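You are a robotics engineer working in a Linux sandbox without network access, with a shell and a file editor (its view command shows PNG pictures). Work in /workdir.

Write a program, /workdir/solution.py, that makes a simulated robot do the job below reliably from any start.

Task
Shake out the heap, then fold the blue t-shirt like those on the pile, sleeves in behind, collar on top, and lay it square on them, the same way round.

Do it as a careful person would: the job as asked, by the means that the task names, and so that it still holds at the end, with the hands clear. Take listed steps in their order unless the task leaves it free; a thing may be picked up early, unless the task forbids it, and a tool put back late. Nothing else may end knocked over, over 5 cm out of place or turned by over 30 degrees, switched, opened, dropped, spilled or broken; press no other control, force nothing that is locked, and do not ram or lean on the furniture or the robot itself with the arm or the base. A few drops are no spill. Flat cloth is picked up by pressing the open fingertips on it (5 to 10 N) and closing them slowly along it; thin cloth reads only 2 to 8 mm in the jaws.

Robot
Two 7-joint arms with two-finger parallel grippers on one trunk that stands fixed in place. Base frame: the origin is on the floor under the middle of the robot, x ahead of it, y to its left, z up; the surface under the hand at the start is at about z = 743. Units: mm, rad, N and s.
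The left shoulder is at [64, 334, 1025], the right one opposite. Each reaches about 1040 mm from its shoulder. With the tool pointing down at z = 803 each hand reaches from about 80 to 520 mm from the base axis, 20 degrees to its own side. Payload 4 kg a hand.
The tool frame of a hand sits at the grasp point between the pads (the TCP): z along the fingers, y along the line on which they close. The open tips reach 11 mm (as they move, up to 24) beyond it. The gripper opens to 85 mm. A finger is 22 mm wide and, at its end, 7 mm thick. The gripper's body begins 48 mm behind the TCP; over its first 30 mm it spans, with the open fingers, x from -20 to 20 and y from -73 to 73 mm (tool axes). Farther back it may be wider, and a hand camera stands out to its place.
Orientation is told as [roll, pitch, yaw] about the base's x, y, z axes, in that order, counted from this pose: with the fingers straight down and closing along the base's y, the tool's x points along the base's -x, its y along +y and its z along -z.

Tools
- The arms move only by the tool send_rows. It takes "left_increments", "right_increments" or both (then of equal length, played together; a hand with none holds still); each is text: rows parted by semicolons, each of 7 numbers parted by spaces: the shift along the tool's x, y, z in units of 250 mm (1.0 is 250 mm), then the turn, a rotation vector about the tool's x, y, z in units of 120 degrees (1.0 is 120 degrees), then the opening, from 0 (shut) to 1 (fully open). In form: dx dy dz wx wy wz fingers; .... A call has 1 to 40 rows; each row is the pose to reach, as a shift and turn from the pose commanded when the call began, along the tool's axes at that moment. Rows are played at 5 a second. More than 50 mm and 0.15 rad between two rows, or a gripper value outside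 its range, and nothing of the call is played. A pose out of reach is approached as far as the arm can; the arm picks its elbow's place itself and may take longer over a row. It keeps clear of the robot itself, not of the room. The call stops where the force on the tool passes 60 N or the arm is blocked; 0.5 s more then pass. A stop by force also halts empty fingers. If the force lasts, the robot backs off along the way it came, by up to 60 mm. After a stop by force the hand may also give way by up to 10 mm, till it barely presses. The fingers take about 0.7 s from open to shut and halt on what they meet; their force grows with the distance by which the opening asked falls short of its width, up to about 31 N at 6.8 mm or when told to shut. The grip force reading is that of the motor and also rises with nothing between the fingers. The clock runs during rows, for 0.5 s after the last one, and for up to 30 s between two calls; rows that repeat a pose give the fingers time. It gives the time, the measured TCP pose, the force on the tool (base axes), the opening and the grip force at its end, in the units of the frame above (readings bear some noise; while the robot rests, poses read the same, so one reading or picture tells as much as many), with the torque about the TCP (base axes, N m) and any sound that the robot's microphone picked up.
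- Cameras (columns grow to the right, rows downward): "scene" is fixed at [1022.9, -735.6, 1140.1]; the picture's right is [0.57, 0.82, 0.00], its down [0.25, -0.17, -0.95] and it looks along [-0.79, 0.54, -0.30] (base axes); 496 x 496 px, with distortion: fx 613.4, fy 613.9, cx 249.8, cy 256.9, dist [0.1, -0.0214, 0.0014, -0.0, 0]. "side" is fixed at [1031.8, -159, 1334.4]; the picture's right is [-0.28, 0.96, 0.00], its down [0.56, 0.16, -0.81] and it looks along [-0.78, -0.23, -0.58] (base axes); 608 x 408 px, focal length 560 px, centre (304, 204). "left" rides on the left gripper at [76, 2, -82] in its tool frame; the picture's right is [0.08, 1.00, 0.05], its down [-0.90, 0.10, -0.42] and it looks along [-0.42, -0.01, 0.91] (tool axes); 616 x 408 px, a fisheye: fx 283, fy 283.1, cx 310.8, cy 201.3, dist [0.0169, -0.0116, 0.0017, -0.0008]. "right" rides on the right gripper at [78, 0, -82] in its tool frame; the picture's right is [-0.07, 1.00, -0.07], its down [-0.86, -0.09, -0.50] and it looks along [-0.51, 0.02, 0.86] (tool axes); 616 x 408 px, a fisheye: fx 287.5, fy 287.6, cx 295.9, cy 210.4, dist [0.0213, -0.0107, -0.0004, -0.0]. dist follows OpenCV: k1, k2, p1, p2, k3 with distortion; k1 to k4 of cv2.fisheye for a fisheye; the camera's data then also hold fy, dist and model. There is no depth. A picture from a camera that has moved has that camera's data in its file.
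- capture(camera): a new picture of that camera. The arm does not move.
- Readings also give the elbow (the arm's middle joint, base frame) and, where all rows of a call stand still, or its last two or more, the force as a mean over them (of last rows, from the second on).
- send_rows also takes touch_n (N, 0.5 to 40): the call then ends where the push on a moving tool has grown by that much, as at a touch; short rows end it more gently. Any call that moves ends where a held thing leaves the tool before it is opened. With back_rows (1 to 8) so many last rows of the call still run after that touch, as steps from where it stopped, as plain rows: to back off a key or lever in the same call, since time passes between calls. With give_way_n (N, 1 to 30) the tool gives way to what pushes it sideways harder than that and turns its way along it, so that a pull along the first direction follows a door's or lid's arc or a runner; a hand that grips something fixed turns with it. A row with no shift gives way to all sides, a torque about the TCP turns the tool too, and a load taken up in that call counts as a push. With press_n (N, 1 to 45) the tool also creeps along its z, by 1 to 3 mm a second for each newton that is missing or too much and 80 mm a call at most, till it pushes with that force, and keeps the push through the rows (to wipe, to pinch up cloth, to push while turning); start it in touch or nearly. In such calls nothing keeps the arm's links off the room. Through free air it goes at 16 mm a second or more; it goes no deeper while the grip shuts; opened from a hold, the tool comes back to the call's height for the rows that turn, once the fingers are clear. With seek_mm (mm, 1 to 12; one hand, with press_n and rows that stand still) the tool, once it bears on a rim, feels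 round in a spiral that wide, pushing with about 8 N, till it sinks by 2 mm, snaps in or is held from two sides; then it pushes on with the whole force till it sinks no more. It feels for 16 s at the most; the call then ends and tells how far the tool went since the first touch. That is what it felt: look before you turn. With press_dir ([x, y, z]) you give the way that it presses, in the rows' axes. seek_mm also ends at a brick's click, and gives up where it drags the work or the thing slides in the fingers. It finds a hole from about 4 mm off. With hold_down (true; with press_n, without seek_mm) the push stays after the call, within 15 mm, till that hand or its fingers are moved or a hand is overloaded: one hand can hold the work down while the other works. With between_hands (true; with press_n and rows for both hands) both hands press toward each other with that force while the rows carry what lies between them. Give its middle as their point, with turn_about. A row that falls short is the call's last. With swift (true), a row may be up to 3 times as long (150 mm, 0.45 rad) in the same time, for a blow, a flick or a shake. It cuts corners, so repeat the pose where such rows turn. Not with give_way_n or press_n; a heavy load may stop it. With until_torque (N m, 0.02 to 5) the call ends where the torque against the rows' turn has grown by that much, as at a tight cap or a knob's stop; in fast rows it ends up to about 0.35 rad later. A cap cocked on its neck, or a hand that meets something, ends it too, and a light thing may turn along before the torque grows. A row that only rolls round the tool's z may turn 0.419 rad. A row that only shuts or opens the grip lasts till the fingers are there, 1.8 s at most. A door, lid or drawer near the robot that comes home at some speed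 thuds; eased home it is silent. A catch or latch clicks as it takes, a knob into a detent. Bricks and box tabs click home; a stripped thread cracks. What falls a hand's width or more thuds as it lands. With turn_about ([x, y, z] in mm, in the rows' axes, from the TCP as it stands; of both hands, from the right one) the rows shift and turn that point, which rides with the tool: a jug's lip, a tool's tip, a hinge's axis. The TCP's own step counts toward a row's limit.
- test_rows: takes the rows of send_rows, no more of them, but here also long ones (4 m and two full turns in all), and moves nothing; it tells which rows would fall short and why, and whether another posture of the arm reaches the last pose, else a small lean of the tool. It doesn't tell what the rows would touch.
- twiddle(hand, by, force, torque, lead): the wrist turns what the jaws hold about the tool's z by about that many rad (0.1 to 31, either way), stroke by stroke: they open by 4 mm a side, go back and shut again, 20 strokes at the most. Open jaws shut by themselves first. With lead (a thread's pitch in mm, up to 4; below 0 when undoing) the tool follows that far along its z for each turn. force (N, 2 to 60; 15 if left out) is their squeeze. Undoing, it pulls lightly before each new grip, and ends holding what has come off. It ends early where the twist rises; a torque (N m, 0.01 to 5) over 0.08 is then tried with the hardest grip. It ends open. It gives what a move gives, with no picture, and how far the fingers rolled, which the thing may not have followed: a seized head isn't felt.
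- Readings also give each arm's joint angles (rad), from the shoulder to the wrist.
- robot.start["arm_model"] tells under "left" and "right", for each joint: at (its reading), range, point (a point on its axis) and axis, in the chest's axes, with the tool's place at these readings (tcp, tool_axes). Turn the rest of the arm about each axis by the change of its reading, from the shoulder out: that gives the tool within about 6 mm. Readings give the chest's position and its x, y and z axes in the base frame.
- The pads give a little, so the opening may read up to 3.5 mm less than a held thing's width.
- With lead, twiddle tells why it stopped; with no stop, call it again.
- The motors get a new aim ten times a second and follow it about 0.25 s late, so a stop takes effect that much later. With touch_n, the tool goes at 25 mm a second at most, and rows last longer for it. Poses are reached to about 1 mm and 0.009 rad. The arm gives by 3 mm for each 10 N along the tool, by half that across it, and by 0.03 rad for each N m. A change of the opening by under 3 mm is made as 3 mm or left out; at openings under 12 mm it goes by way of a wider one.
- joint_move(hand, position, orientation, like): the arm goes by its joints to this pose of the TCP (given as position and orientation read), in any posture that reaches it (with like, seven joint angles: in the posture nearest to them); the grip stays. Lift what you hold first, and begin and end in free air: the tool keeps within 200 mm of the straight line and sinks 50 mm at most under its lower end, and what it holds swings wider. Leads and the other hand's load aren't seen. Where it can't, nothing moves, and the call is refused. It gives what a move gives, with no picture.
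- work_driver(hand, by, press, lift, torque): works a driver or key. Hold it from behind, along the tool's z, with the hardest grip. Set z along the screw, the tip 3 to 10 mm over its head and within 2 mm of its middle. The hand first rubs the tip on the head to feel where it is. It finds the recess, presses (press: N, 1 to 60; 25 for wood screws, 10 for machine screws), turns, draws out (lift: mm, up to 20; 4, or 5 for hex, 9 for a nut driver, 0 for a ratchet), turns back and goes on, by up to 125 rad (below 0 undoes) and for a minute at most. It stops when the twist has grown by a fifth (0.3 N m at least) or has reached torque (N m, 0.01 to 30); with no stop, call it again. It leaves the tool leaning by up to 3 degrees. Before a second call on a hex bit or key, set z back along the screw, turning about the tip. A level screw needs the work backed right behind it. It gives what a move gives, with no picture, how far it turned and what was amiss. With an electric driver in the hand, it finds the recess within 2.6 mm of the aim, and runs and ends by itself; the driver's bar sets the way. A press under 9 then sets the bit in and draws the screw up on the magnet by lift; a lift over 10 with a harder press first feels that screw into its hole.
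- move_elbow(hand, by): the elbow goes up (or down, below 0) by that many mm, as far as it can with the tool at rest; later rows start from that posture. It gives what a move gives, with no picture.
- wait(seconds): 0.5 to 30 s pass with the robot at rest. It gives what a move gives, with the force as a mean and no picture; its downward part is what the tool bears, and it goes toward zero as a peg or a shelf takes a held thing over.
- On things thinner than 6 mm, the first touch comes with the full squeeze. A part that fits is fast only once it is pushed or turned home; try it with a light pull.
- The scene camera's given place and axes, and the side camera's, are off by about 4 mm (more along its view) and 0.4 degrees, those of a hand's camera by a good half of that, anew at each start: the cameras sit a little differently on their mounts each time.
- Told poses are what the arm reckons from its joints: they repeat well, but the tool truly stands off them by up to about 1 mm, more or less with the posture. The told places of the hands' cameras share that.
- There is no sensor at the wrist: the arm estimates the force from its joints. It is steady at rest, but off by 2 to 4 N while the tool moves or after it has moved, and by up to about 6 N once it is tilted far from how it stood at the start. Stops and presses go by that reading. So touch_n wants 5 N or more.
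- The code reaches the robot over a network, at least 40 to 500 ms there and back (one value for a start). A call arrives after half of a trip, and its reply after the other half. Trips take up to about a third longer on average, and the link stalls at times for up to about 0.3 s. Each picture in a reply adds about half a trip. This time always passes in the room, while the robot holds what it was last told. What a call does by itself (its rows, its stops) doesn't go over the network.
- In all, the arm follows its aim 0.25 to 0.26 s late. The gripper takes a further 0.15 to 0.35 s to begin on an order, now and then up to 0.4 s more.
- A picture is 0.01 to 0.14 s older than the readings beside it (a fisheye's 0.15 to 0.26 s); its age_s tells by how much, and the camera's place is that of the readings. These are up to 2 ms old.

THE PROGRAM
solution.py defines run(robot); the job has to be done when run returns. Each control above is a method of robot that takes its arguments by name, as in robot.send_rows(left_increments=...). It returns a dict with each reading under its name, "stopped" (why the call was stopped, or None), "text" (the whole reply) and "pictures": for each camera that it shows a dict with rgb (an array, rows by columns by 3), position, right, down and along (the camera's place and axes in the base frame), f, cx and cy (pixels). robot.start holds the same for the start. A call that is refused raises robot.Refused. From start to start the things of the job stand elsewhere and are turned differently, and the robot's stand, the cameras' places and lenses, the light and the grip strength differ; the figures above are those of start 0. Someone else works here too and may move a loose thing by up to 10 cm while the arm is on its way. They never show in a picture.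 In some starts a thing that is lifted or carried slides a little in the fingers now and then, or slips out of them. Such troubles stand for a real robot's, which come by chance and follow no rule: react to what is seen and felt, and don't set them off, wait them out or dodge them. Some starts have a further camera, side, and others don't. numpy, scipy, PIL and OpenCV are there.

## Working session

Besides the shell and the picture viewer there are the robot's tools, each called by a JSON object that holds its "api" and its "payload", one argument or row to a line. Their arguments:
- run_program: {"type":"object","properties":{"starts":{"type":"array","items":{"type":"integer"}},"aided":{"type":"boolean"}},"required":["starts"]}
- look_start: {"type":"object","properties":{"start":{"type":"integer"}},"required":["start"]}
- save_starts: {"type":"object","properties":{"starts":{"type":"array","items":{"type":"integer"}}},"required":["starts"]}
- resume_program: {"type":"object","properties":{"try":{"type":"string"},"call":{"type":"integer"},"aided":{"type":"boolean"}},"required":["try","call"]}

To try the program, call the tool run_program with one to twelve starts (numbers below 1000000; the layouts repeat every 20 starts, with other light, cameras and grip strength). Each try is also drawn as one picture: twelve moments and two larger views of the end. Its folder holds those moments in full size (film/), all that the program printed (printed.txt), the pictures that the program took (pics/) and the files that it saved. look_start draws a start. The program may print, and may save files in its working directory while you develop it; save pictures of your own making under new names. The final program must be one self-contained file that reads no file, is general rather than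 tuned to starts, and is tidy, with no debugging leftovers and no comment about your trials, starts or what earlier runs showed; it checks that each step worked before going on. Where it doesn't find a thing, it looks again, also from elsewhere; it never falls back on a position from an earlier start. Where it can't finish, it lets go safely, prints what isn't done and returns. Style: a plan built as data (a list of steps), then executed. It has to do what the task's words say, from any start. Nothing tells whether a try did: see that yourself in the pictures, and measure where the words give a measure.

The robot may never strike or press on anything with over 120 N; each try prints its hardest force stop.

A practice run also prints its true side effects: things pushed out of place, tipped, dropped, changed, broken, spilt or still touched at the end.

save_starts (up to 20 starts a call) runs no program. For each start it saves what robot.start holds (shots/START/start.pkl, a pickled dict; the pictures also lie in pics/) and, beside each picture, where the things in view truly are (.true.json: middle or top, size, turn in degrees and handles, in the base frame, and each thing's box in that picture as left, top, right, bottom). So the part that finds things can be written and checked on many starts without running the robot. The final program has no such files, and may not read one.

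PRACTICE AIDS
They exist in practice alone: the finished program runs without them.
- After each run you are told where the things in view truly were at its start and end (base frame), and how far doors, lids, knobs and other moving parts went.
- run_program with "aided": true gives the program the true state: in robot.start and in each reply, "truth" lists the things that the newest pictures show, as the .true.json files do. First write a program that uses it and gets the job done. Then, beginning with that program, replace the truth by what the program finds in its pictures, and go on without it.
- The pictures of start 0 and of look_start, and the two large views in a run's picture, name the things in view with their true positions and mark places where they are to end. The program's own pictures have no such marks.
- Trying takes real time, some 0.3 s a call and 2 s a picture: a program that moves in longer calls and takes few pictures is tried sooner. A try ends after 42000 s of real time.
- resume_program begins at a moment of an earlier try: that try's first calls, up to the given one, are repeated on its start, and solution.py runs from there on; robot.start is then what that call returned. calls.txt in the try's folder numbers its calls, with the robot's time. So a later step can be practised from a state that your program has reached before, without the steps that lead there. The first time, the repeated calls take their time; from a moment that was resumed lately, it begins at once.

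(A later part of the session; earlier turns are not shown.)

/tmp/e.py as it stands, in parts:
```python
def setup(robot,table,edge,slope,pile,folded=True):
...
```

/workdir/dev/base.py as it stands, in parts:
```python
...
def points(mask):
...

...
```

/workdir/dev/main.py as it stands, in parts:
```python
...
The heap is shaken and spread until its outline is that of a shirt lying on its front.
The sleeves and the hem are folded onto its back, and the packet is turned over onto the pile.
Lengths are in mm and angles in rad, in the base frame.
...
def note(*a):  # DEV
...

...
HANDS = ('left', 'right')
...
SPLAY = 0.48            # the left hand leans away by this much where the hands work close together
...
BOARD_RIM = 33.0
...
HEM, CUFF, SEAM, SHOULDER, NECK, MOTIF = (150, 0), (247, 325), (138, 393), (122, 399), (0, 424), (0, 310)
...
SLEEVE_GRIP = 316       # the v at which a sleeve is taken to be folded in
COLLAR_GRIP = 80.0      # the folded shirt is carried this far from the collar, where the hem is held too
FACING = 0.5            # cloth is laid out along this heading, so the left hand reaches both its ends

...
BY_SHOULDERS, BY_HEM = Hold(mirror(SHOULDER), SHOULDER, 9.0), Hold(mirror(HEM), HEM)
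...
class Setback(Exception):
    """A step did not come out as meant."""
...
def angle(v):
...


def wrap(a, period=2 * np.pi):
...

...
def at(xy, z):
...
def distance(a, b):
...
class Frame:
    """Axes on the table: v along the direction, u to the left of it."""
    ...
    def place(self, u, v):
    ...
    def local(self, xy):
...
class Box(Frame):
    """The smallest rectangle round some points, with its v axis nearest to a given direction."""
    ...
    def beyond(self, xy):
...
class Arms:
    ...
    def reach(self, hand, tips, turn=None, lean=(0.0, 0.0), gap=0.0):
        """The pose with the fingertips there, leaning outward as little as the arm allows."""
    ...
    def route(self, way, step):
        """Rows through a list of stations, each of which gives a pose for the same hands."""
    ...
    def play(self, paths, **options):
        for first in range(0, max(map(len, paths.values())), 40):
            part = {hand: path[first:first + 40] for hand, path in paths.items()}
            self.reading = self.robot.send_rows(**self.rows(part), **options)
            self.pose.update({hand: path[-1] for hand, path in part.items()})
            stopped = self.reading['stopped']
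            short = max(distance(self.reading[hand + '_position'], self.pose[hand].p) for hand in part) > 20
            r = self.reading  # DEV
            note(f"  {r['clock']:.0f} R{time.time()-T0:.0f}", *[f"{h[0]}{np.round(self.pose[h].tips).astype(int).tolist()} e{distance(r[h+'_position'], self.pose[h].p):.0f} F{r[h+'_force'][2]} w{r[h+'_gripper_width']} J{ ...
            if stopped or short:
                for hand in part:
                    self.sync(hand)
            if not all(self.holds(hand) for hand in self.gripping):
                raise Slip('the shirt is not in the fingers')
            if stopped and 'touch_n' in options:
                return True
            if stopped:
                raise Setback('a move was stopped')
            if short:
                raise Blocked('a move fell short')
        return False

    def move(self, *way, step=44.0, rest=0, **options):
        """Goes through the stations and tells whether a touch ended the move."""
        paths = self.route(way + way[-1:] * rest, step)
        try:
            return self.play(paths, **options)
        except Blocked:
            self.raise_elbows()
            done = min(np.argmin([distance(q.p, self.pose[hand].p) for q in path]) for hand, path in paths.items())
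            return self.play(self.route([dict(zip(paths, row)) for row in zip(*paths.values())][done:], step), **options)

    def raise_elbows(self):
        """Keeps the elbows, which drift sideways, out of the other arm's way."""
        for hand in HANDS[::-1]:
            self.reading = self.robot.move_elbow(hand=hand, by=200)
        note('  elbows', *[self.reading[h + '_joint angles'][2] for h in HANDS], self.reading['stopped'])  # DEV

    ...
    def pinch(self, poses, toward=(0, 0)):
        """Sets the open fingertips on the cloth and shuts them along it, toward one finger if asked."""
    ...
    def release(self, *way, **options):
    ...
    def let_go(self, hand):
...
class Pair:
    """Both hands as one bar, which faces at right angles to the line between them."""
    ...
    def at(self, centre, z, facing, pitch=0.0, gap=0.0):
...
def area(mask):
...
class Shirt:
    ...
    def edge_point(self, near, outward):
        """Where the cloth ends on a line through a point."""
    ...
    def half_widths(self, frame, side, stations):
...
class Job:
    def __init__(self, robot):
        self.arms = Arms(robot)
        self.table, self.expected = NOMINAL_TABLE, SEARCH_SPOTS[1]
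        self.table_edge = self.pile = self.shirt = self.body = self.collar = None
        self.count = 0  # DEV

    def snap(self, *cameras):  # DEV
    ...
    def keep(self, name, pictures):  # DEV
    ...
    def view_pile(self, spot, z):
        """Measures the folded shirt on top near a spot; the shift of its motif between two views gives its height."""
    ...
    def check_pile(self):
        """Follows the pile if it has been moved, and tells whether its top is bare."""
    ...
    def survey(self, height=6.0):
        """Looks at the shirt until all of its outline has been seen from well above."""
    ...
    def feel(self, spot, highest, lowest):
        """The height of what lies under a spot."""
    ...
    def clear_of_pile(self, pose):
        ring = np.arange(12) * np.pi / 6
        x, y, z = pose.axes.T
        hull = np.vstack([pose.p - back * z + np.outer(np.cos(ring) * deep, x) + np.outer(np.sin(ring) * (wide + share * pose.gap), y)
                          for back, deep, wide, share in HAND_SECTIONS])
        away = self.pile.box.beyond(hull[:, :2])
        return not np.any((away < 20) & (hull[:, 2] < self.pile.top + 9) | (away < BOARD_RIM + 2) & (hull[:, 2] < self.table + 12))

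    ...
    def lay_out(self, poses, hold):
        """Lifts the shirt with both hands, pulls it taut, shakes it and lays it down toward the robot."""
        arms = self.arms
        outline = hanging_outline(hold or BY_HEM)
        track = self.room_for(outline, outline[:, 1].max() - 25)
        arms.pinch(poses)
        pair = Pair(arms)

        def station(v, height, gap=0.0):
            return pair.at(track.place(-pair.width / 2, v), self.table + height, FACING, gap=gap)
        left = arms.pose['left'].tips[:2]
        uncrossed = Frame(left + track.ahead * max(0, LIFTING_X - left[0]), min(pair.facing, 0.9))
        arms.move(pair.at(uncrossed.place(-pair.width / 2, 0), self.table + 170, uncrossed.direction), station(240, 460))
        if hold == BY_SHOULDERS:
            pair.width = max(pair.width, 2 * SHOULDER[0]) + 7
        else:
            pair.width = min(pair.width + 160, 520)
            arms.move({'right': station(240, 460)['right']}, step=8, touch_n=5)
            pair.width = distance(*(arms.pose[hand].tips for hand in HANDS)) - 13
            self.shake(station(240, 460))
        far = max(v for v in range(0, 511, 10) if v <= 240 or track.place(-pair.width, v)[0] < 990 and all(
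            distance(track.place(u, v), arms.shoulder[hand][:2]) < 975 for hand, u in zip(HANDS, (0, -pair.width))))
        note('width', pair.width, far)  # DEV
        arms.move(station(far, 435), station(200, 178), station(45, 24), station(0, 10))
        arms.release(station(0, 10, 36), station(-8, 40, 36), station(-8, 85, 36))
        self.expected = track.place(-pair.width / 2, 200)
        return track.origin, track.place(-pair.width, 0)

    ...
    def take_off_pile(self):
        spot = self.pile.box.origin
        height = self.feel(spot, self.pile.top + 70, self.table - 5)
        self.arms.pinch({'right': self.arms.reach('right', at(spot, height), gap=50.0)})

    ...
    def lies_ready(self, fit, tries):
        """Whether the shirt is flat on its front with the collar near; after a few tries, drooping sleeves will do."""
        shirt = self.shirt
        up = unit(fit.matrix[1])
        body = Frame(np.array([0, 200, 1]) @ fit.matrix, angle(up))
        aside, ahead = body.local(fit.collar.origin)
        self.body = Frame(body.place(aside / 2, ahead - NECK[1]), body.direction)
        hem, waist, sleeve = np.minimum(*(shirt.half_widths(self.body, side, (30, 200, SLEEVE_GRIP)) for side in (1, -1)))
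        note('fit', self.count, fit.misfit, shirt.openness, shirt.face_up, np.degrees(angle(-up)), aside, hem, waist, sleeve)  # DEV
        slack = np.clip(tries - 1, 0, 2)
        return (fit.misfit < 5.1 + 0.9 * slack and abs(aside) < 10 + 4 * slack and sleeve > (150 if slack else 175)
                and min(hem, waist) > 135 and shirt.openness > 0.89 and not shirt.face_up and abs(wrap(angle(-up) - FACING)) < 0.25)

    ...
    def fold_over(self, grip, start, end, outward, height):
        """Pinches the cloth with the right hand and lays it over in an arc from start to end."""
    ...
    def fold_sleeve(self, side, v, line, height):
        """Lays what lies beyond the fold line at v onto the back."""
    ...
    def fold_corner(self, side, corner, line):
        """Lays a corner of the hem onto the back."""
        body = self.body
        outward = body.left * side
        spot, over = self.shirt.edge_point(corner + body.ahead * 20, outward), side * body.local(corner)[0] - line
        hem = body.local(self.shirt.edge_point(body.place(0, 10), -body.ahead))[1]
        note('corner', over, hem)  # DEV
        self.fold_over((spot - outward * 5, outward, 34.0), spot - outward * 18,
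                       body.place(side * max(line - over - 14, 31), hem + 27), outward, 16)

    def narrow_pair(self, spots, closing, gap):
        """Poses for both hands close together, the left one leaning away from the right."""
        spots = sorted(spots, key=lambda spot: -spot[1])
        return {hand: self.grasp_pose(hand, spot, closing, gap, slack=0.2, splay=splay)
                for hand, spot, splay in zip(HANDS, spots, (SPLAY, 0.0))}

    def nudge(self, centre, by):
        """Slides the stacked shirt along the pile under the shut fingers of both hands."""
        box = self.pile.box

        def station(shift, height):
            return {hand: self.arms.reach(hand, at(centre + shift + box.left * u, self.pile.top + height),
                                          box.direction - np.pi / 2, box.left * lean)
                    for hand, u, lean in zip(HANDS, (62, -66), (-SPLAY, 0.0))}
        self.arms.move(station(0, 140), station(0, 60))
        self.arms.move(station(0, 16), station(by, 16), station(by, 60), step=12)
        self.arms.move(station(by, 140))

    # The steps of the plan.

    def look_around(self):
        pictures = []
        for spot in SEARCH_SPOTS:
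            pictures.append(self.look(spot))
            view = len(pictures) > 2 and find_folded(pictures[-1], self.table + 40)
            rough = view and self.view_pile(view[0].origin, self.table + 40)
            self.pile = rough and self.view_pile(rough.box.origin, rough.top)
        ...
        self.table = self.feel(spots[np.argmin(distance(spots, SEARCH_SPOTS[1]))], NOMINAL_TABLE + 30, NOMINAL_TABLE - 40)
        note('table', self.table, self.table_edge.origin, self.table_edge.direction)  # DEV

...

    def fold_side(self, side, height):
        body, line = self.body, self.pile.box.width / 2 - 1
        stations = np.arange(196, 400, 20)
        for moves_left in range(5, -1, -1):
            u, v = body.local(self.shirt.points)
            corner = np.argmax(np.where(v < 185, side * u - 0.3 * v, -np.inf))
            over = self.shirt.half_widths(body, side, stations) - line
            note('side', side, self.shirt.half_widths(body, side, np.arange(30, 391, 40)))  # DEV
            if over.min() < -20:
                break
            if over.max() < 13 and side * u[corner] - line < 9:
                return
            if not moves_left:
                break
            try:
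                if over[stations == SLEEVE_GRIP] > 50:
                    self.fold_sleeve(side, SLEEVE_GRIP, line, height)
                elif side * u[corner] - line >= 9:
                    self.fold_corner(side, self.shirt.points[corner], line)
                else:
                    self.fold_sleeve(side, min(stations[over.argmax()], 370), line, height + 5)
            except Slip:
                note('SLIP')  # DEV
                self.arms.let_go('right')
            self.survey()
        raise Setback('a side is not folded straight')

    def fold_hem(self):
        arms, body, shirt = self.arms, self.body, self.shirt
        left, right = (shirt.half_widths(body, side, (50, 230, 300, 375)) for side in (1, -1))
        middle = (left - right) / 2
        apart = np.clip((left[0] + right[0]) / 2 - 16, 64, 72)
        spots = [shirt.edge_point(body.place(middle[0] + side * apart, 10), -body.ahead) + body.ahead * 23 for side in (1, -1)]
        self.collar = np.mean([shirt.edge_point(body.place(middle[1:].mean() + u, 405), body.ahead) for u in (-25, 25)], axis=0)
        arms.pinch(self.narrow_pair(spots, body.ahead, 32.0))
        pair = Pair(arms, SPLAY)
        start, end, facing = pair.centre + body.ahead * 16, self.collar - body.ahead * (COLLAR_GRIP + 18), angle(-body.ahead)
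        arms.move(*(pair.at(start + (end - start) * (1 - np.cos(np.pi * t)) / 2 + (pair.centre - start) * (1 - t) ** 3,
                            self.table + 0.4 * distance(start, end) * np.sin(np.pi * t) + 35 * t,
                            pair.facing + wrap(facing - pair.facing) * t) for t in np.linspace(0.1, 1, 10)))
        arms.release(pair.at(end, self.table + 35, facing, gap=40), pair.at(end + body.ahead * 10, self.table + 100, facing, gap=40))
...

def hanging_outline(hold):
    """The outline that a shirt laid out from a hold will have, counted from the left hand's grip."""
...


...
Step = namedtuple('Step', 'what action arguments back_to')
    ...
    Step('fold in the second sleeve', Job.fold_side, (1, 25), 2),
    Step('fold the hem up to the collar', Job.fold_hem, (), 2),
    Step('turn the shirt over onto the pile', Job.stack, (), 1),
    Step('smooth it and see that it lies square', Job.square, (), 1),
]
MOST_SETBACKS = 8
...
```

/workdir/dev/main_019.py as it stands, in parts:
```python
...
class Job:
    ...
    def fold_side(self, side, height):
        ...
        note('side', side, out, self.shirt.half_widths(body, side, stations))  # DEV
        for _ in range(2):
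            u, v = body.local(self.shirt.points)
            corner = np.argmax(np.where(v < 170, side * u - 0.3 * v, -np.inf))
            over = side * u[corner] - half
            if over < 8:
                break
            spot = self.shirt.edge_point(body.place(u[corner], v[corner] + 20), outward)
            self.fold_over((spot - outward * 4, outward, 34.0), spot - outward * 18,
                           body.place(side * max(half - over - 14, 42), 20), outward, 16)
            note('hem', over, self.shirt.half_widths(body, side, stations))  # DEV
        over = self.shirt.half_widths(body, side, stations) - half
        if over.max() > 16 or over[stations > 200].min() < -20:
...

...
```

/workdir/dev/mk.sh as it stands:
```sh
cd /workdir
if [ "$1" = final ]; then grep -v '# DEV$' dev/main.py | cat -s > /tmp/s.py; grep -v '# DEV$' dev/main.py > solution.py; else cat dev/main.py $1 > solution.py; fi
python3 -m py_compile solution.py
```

View /workdir/dev/o.png

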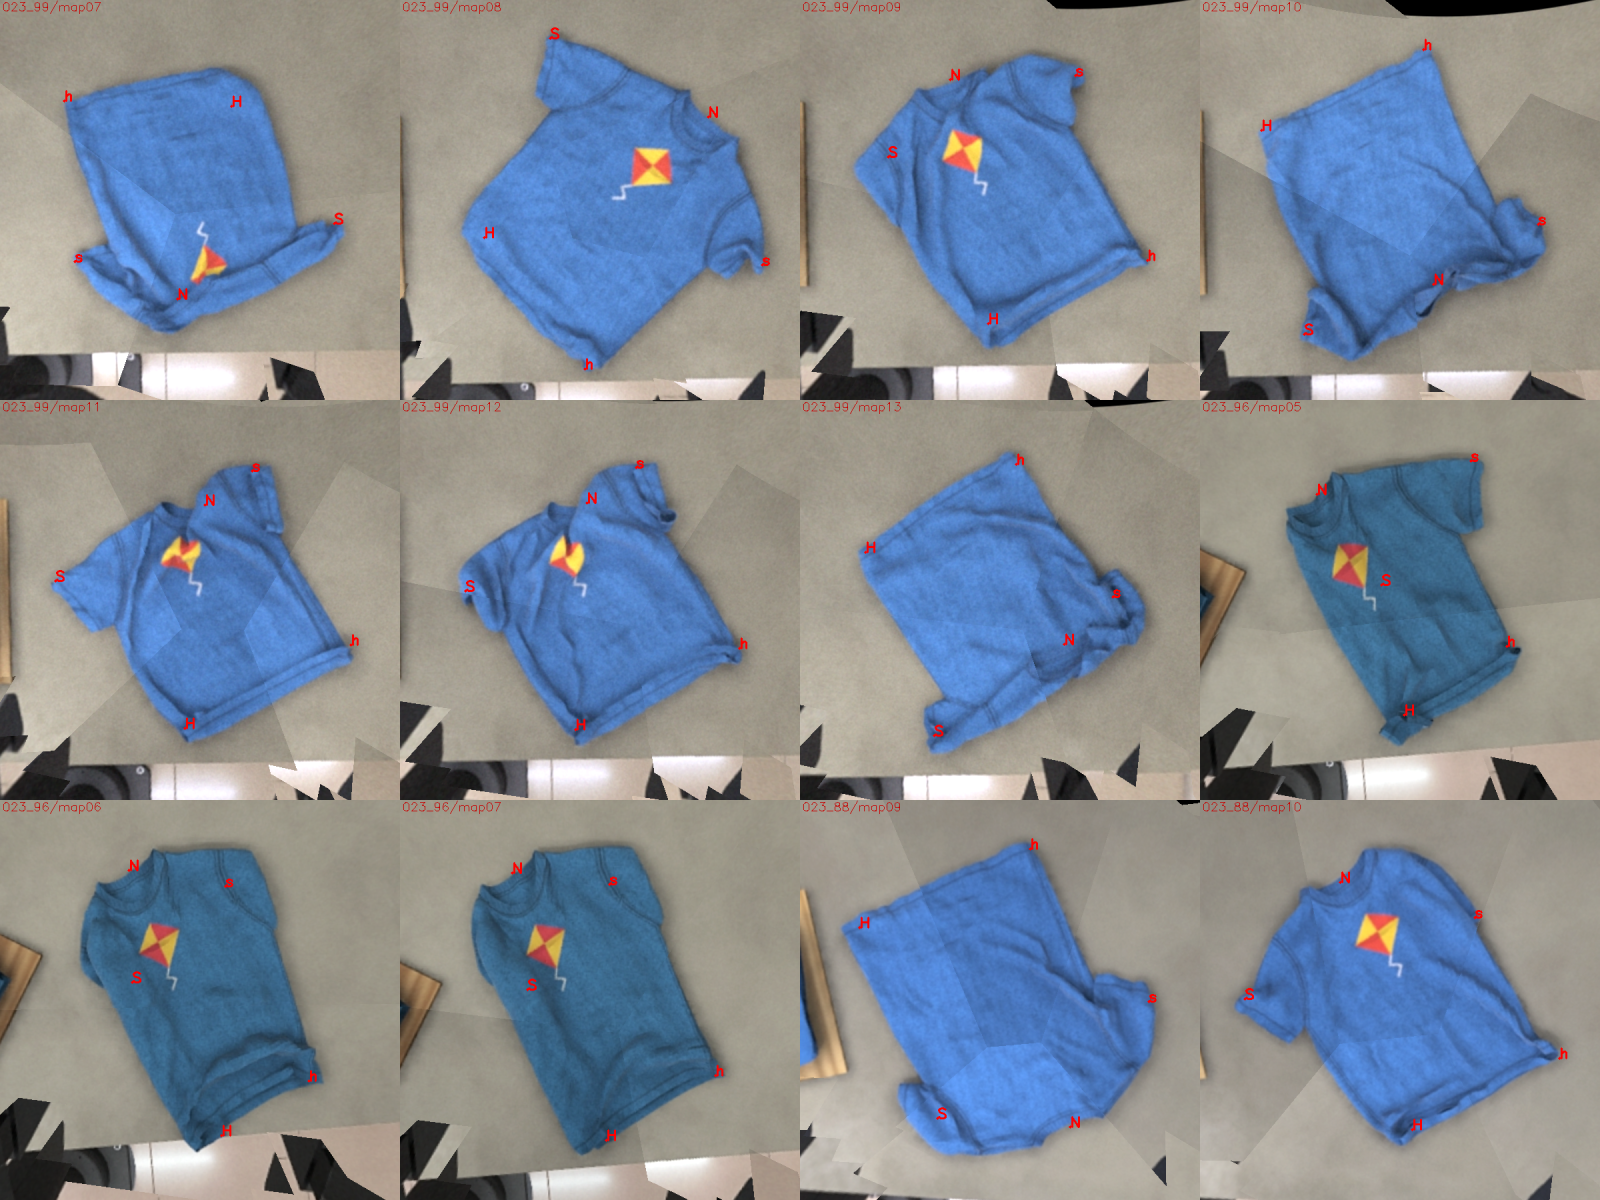

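```bash
cd /workdir/dev; cp main.py main_023.py; cat sub.py; cat > /tmp/ed.py <<'E'
import re
s=open('main.py').read()
def between(a,b,new):
    global s
    i=s.index(a); j=s.index(b,i); s=s[:i]+new+s[j:]
def rep(a,b):
    global s
    assert s.count(a)==1,(s.count(a),a); s=s.replace(a,b)
rep("""COLLAR_GRIP = 80.0      # the folded shirt is carried this far from the collar, where the hem is held too
""","""HANG = 144.0            # the folded shirt is carried this far from its fold, where the hem is held too
""")
rep("""The sleeves and the hem are folded onto its back, and the packet is turned over onto the pile.""",
    """The sleeves are folded onto its back, the top over to the hem, and the packet is carried onto the pile.""")
rep("""            if stopped:
                raise Setback('a move was stopped')
            if short:
""","""            if stopped and 'left the tool' not in stopped:
                raise Setback('a move was stopped')
            if stopped or short:
""")
between("        try:\n            return self.play(paths, **options)\n","    def raise_elbows",'''        for _ in range(2):
            try:
                return self.play(paths, **options)
            except Blocked:
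                if not self.reading['stopped']:
                    self.raise_elbows()
                done = min(np.argmin([distance(q.p, self.pose[hand].p) for q in path]) for hand, path in paths.items())
                paths = self.route([dict(zip(paths, row)) for row in zip(*paths.values())][done:], step)
        return self.play(paths, **options)

''')
rep("self.table_edge = self.pile = self.shirt = self.body = self.collar = None","self.table_edge = self.pile = self.seat = self.shirt = self.body = self.packet = None")
rep("(hull[:, 2] < self.pile.top + 9)","(hull[:, 2] < self.seat + 5)")
rep("self.feel(spot, self.pile.top + 70, self.table - 5)","self.feel(spot, self.seat + 60, self.table - 5)")
rep("        if hold == BY_SHOULDERS:\n","        if hold and hold.left[1] == SHOULDER[1]:\n")
rep("fit.misfit < 5.1 + 0.9 * slack and abs(aside) < 10 + 4 * slack","fit.misfit < 5.0 + 0.3 * slack and abs(aside) < 10 + 2 * slack")
between("        note('corner', over, hem)","    def narrow_pair",'''        inset = max(5, BOARD_RIM + 34 - self.pile.box.beyond(spot))
        note('corner', over, hem, inset)  # DEV
        self.fold_over((spot - outward * inset, outward, 34.0), spot - outward * (inset + 13),
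                       body.place(side * (max(line - over - 19, 26) + inset), hem + 27), outward, 16)

''')
between("    def nudge(","    # The steps of the plan.",'''    def lay_on_pile(self, aim):
        """Lays the hanging packet down from its fold on, with its middle at aim, and spreads out the pinched ridge."""
        arms, pair = self.arms, Pair(self.arms, SPLAY)
        target = Frame(aim, self.pile.box.direction)

        def station(v, height, pitch=0.0, gap=0.0):
            return pair.at(target.place(0, v - self.packet.length / 2), self.seat + height, target.direction, pitch, gap)
        arms.move(station(0, HANG + 45), step=30, rest=3)
        arms.move(station(5, HANG), station(HANG, 34, 0.2), station(HANG, 4), step=20)
        arms.release(*(station(HANG + gap / 2, 4, gap=gap) for gap in np.linspace(10, 80, 8)), rest=2)
        arms.move(station(HANG + 40, 120, gap=80), step=25)

''')
rep("""        note('table', self.table,""","""        self.seat = self.feel(self.pile.box.origin, self.pile.top + 35, self.pile.top - 20)
        note('table', self.table, self.seat,""")
between("    def fold_side(","def hanging_outline",'''    def fold_side(self, side, height):
        line = self.pile.box.width / 2 - 1
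        stations = np.arange(196, 400, 20)
        for moves in range(7):
            body = self.body
            u, v = body.local(self.shirt.points)
            corner = np.argmax(np.where(v < 185, side * u - 0.3 * v, -np.inf))
            over = self.shirt.half_widths(body, side, stations) - line
            corner_out = side * u[corner] - line > (9 if moves < 3 else 16)
            other_side = self.shirt.half_widths(body, -side, (100, 150, 200))
            note('side', side, self.shirt.half_widths(body, side, np.arange(30, 391, 40)))  # DEV
            if over.min() < -22:
                break
            if over.max() < 26 and not corner_out:
                return
            try:
                if over[stations == SLEEVE_GRIP] > 50:
                    self.fold_sleeve(side, SLEEVE_GRIP, line, height)
                elif corner_out:
                    self.fold_corner(side, self.shirt.points[corner], line)
                else:
                    self.fold_sleeve(side, min(stations[over.argmax()], 370), line, height + 5)
            except Slip:
                note('SLIP')  # DEV
                self.arms.let_go('right')
            dragged = np.median(other_side - self.survey().half_widths(body, -side, (100, 150, 200)))
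            self.body = Frame(body.place(side * dragged, 0), body.direction)
            note('dragged', dragged)  # DEV
        raise Setback('a side is not folded straight')

    def fold_top(self):
        arms, body, shirt = self.arms, self.body, self.shirt
        left, right = (shirt.half_widths(body, side, (30, 80, 300, 375)) for side in (1, -1))
        lower, upper = ((left - right) / 2).reshape(2, 2).mean(1)
        hem = Frame(np.mean([shirt.edge_point(body.place(lower + u, 10), -body.ahead) for u in (-60, 60)], axis=0), angle(-body.ahead))
        spots = [shirt.edge_point(body.place(upper + u, 410), body.ahead) + hem.ahead * 22 for u in (-69, 69)]
        arms.pinch(self.narrow_pair(spots, hem.ahead, 36.0), toward=hem.ahead)
        pair = Pair(arms, SPLAY)
        start, end = pair.centre, hem.place(0, -10)

        def station(v, height):
            return pair.at(end + hem.ahead * v, self.table + height, hem.direction, -0.3, 24)
        arms.move(*(pair.at(start + (end - start) * (1 - np.cos(np.pi * t)) / 2,
                            self.table + distance(start, end) / 3 * np.sin(np.pi * t) + 25 * t,
                            pair.facing + wrap(hem.direction - pair.facing) * t, -0.3 * t) for t in np.linspace(0.1, 1, 10)))
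        # Sweeping on with the fingers ajar unrolls the collar.
        arms.release(station(0, 22), rest=2)
        arms.move(station(52, 18), station(55, 100), step=25)
        self.expected = hem.place(0, -80)

    def inspect(self):
        shirt, others = self.survey(height=14), self.pile.box
        packet = self.packet = Box(shirt.outline, angle(-self.body.ahead))
        note('packet', packet.origin, np.degrees(wrap(packet.direction - self.body.direction, np.pi)), packet.width, packet.length, area(shirt.mask) / packet.width / packet.length, shirt.face_up and np.array(packet.local(shirt.motif)))  # DEV
        if abs(packet.width - others.width - 9) > 19 or abs(packet.length - others.length - 11) > 16:
            raise Setback('the folded shirt is not the size of the others')
        if area(shirt.mask) < 0.82 * packet.width * packet.length:
            raise Setback('the folded shirt is not square')
        if not shirt.face_up or distance(packet.local(shirt.motif), (0, packet.length / 2 - 126)) > 17:
            raise Setback('the collar does not lie flat in the middle')

    def stack(self):
        arms, packet = self.arms, self.packet
        if not self.check_pile():
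            raise Setback('the top of the pile is not bare')
        grip = HANG - packet.length / 2
        arms.pinch(self.narrow_pair([packet.place(u, grip + 28) for u in (68, -68)], packet.ahead, 56.0), toward=-packet.ahead)
        pair = Pair(arms, SPLAY)
        arms.move(*(pair.at(packet.place(0, grip - back), self.table + height, pair.facing)
                    for back, height in ((30, 90), (120, HANG + 110))), step=30)
        self.lay_on_pile(self.pile.box.origin)

    def square(self):
        arms, box, packet = self.arms, self.pile.box, self.packet
        aim, wanted = box.origin, box.place(*packet.local(self.shirt.motif))
        for tries_left in (2, 1, 0):
            seen = self.view_pile(box.origin, self.pile.top + 35)
            self.keep('top', self.last_views); self.snap('side', 'scene')  # DEV
            if not seen or seen.top < self.pile.top + 12:
                raise Setback('the shirt does not lie on the pile')
            off = seen.motif - wanted
            note('motif', np.array(box.local(seen.motif)), np.array(box.local(seen.box.origin)), np.array(box.local(box.origin + off)), np.degrees(wrap(seen.box.direction - box.direction, np.pi / 2)), box.beyond(seen.box.points).max())  # DEV
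            if np.linalg.norm(off) < 13 or not tries_left:
                break
            lying = Frame(box.origin + off, box.direction)
            arms.pinch({hand: arms.reach(hand, at(lying.place(u, HANG + 28 - packet.length / 2), self.seat), box.direction - np.pi / 2,
                                         -box.left * splay, 56.0)
                        for hand, u, splay in zip(HANDS, (68, -68), (SPLAY, 0.0))}, toward=-box.ahead)
            aim = aim - 0.7 * off
            self.lay_on_pile(aim)
        if np.linalg.norm(off) > 17 or box.beyond(seen.box.points).max() > 20:
            raise Setback('the shirt does not lie square on the pile')


''')
rep("""    Step('fold the hem up to the collar', Job.fold_hem, (), 2),
    Step('turn the shirt over onto the pile', Job.stack, (), 1),
    Step('smooth it and see that it lies square', Job.square, (), 1),
""","""    Step('fold the top over, collar up', Job.fold_top, (), 1),
    Step('see that it is folded like the others', Job.inspect, (), 1),
    Step('lay it on the pile', Job.stack, (), 1),
    Step('set it square', Job.square, (), 1),
""")
open('main.py','w').write(s)
E
python3 /tmp/ed.py; cat > x5.py <<'E'
def run(robot):
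    self=job=setup(robot,743.0,290,0,(521,-49))
    self.seat = self.feel(self.pile.box.origin, self.pile.top + 35, self.pile.top - 20); note('seat',self.seat)
    job.fold_top()
    try: job.inspect()
    except Setback as e: note(e)
    job.stack()
    self.shirt.motif=self.shirt.motif+self.packet.left*-12+self.packet.ahead*10
    try: job.square()
    except Setback as e: note(e)
E
cd ..; cat dev/h.py dev/x5.py > /tmp/e.py; sh dev/mk.sh /tmp/e.py
```

```text
def sub(*pairs,f='/workdir/dev/main.py'):
    s=open(f).read()
    for a,b in zip(pairs[::2],pairs[1::2]):
        assert s.count(a)==1,(s.count(a),a)
        s=s.replace(a,b)
    open(f,'w').write(s)
```

{"api": "resume_program", "payload": {
  "try": "019_start60",
  "call": 165,
  "aided": true
}}

```text
start 60: the program ran to its end; ended at 439 s after 68 calls; force stops 0; side effects: none; picture: runs/027_start60/film.png
truly, at the start (base frame, mm): blue t-shirt middle [583.0, -372.0, 770.0], its own corners (two of the hem, then the upper outer ends) [[632.0, -416.0, 744.0], [644.0, -325.0, 744.0], [629.0, -288.0, 744.0], [587.0, -466.0, 744.0]], the middle of its top edge [503.0, -310.0, 744.0], 20% lying open; folded blue t-shirt middle [521.0, -49.0, 782.0], turned -111.0 degrees; folded blue t-shirt middle [527.0, -47.0, 761.0], turned -113.0 degrees; pile board middle [525.0, -48.0, 747.0], turned -112.0 degrees
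truly, at the end (base frame, mm): blue t-shirt middle [509.0, -64.0, 806.0], its own corners (two of the hem, then the upper outer ends) [[598.0, -20.0, 796.0], [542.0, -131.0, 810.0], [563.0, -57.0, 809.0], [519.0, -96.0, 801.0]], the middle of its top edge [587.0, -104.0, 794.0], 27% lying open; folded blue t-shirt middle [521.0, -49.0, 782.0], turned -111.0 degrees; folded blue t-shirt middle [527.0, -46.0, 761.0], turned -113.0 degrees; pile board middle [525.0, -48.0, 747.0], turned -112.0 degrees
```

```bash
cd /workdir; d=$(ls -d runs/027*); cat $d/log.txt | grep -v 'l\[465, 293' | cut -c1-200; rm dev/o.png; python3 dev/top.py $d/top*.pkl $d/top03.pkl; python3 dev/tv.py 3 480 $d/top*.pkl
```

```text
untwist right [0.094, 0.243, -0.576, 1.55, 0.187, 1.044, -0.148] None
pile [521.1 -47.1] -19.79 177.14 216.28 781.11 [  2.7 -20.5]
 truth map 1 [[732, -245, 753], [765, -345, 764], [458, -468, 774], [512, -485, 766], [408, -531, 750]] 0.54 786.00
strip 194.61 438.25
  318 R14 r[521, -47, 816] e1 F-0.5 w0.0 J-0.4,1.0,-0.3 
  321 R16 r[521, -47, 761] e31 F0.6 w0.0 J-0.4,0.9,-0.3 stopped in row 8 (right hand): the force on the tool changed by as much as was asked; the 
  322 R18 r[521, -47, 892] e1 F-1.2 w0.0 J-0.4,1.2,-0.2 
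seat 791.55
  327 R21 l[395, -465, 812] e6 F-0.2 w36.3 J0.4,1.0,0.0 r[471, -580, 812] e2 F-0.8 w36.3 J-0.0,0.8,-0.4 
  elbows 0.37 -0.00 None
  331 R25 l[395, -465, 777] e5 F0.9 w36.3 J0.4,0.9,0.0 r[471, -580, 777] e2 F-0.6 w36.3 J0.0,0.7,-0.4 
  333 R49 l[410, -455, 742] e6 F5.5 w2.0 J0.4,0.8,0.1 r[486, -570, 742] e6 F8.8 w7.0 J-0.0,0.7,-0.5 
  338 R101 l[713, -245, 768] e2 F0.6 w2.0 J0.0,0.9,0.8 r[790, -360, 768] e1 F-0.6 w6.6 J0.1,1.4,-1.0 
  340 R120 l[713, -245, 765] e3 F0.9 w24.2 J0.0,0.9,0.8 r[790, -360, 765] e0 F-0.3 w23.8 J0.1,1.4,-1.0 
  342 R136 l[759, -215, 843] e3 F-0.6 w24.2 J0.0,1.0,0.9 r[836, -329, 843] e1 F-1.6 w23.8 J0.1,1.3,-1.0 
 truth map 2 [[724, -231, 747], [769, -343, 751], [719, -294, 755], [732, -347, 752], [791, -274, 745]] 0.30 786.00
packet [ 700.5 -335.1] 1.95 202.75 230.67 0.93 [-10.5  -2.9]
pile [520.8 -46.7] -19.79 177.78 217.11 780.25 [  2.5 -21. ]
  355 R148 l[706, -247, 812] e3 F-1.6 w56.2 J0.3,1.0,0.2 r[786, -357, 812] e0 F-0.9 w55.4 J0.1,1.5,-0.9 
  elbows 0.28 0.06 None
  358 R154 l[706, -247, 777] e3 F0.4 w56.2 J0.3,0.9,0.2 r[786, -357, 777] e1 F1.0 w55.4 J0.1,1.4,-0.9 
  361 R197 l[684, -263, 742] e8 F5.3 w10.1 J0.3,0.8,0.2 r[764, -373, 742] e10 F8.2 w8.6 J0.1,1.3,-0.9 
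  364 R239 l[587, -334, 997] e1 F-1.0 w9.8 J0.3,1.1,0.0 r[666, -444, 997] e2 F-1.6 w8.6 J0.0,1.6,-0.7 
  368 R305 l[435, 56, 981] e2 F0.7 w9.4 J-0.1,1.2,1.7 r[389, -72, 981] e1 F-0.8 w8.2 J0.0,1.2,-2.3 
  371 R361 l[571, 8, 796] e4 F7.1 w9.4 J-0.1,1.0,1.8 r[525, -120, 796] e6 F7.7 w8.2 J0.1,0.8,-2.2 
  374 R402 l[608, -6, 796] e1 F1.2 w80.0 J-0.1,1.1,1.7 r[562, -134, 796] e4 F7.6 w81.1 J0.1,0.9,-2.2 
  376 R418 l[608, -6, 912] e1 F-0.1 w80.0 J-0.0,1.3,1.6 r[562, -134, 912] e1 F-1.3 w80.0 J0.1,1.2,-2.2 
pile [516.8 -40.1] -23.07 204.60 222.33 811.21 [-10.1   0.8]
 truth top 3 [[592, 6, 795], [540, -104, 810], [558, -33, 806], [512, -70, 801], [608, -75, 794]] 0.29 833.00
motif [-5.4 -5.8] [ 4.8 -6. ] [ 17.2 -12.9] -3.28 17.33
  388 R427 l[591, 19, 862] e1 F1.0 w56.2 J-0.1,1.2,1.8 r[545, -109, 862] e1 F-0.3 w56.2 J0.0,1.0,-2.3 
  elbows -0.07 0.01 None
  391 R429 l[591, 19, 827] e2 F0.5 w56.2 J-0.1,1.1,1.8 r[545, -109, 827] e0 F-0.3 w56.2 J-0.0,0.9,-2.3 
  394 R484 l[564, 28, 792] e4 F3.3 w10.1 J-0.1,1.0,1.9 r[518, -100, 792] e10 F12.5 w9.4 J0.0,0.8,-2.3 
  396 R535 l[440, 42, 981] e1 F-0.4 w10.1 J-0.1,1.2,1.7 r[394, -86, 981] e1 F-0.7 w9.0 J-0.1,1.2,-2.3 
  400 R596 l[575, -7, 796] e6 F5.9 w10.1 J-0.1,1.0,1.8 r[529, -135, 796] e7 F10.6 w9.0 J-0.0,0.8,-2.3 
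  402 R646 l[613, -20, 796] e1 F1.2 w80.3 J-0.1,1.1,1.8 r[567, -148, 796] e3 F7.5 w81.5 J-0.0,0.9,-2.2 
  404 R660 l[613, -20, 912] e1 F-0.2 w80.0 J-0.1,1.3,1.7 r[567, -148, 912] e1 F1.1 w80.3 J-0.0,1.1,-2.2 
pile [511.8 -70.7] -20.43 216.30 200.72 811.42 [-8.7 15.5]
 truth top 4 [[603, -30, 798], [543, -139, 811], [568, -69, 809], [522, -105, 801], [598, -113, 794]] 0.27 837.00
motif [-34.6  15.1] [-25.7  -0.3] [-12.   8.] -0.64 45.53
  416 R668 l[601, -16, 862] e2 F0.2 w56.2 J-0.1,1.2,1.7 r[555, -144, 862] e1 F-0.1 w57.3 J-0.1,1.0,-2.3 
  elbows -0.08 -0.07 None
  419 R673 l[601, -16, 827] e1 F0.4 w56.2 J-0.1,1.2,1.8 r[555, -144, 827] e0 F-1.2 w57.3 J-0.1,0.9,-2.3 
  422 R730 l[574, -6, 792] e5 F6.3 w10.1 J-0.1,1.0,1.9 r[528, -134, 792] e9 F13.6 w9.4 J-0.1,0.8,-2.4 
  425 R788 l[437, 52, 981] e1 F-0.1 w10.1 J-0.1,1.2,1.8 r[391, -76, 981] e1 F0.5 w9.0 J-0.2,1.2,-2.3 
  428 R860 l[573, 3, 796] e2 F4.3 w9.8 J-0.1,1.0,1.9 r[527, -125, 796] e5 F6.9 w9.0 J-0.1,0.8,-2.4 
  431 R923 l[610, -10, 796] e1 F1.2 w80.3 J-0.1,1.1,1.8 r[564, -138, 796] e4 F6.7 w81.1 J-0.1,0.9,-2.3 
  432 R944 l[610, -10, 912] e1 F-0.7 w80.3 J-0.0,1.3,1.7 r[564, -138, 912] e1 F-0.9 w80.0 J-0.1,1.2,-2.3 
pile [513.3 -61.8] -23.36 208.77 204.45 809.21 [-7.9 12.1]
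 truth top 5 [[598, -20, 796], [542, -131, 810], [563, -57, 809], [519, -96, 801], [587, -104, 794]] 0.27 838.00
motif [-25.5   9.7] [-16.8  -1.9] [-2.9  2.6] -3.57 35.50
the shirt does not lie square on the pile
027_start60/top03 box [[-94, -108], [-86, 86], [106, 51], [102, -113]] own [[77, 47], [-45, 37], [28, 29], [-23, -1]] N [7, 91] top 41 0.29
027_start60/top04 box [[-112, -97], [-112, 93], [78, 71], [75, -88]] own [[47, 70], [-76, 53], [-2, 51], [-52, 21]] N [-32, 95] top 45 0.27
027_start60/top05 box [[-104, -105], [-108, 79], [85, 63], [79, -98]] own [[55, 61], [-69, 49], [8, 42], [-45, 15]] N [-28, 81] top 46 0.27
027_start60/top03 box [[-94, -108], [-86, 86], [106, 51], [102, -113]] own [[77, 47], [-45, 37], [28, 29], [-23, -1]] N [7, 91] top 41 0.29
```

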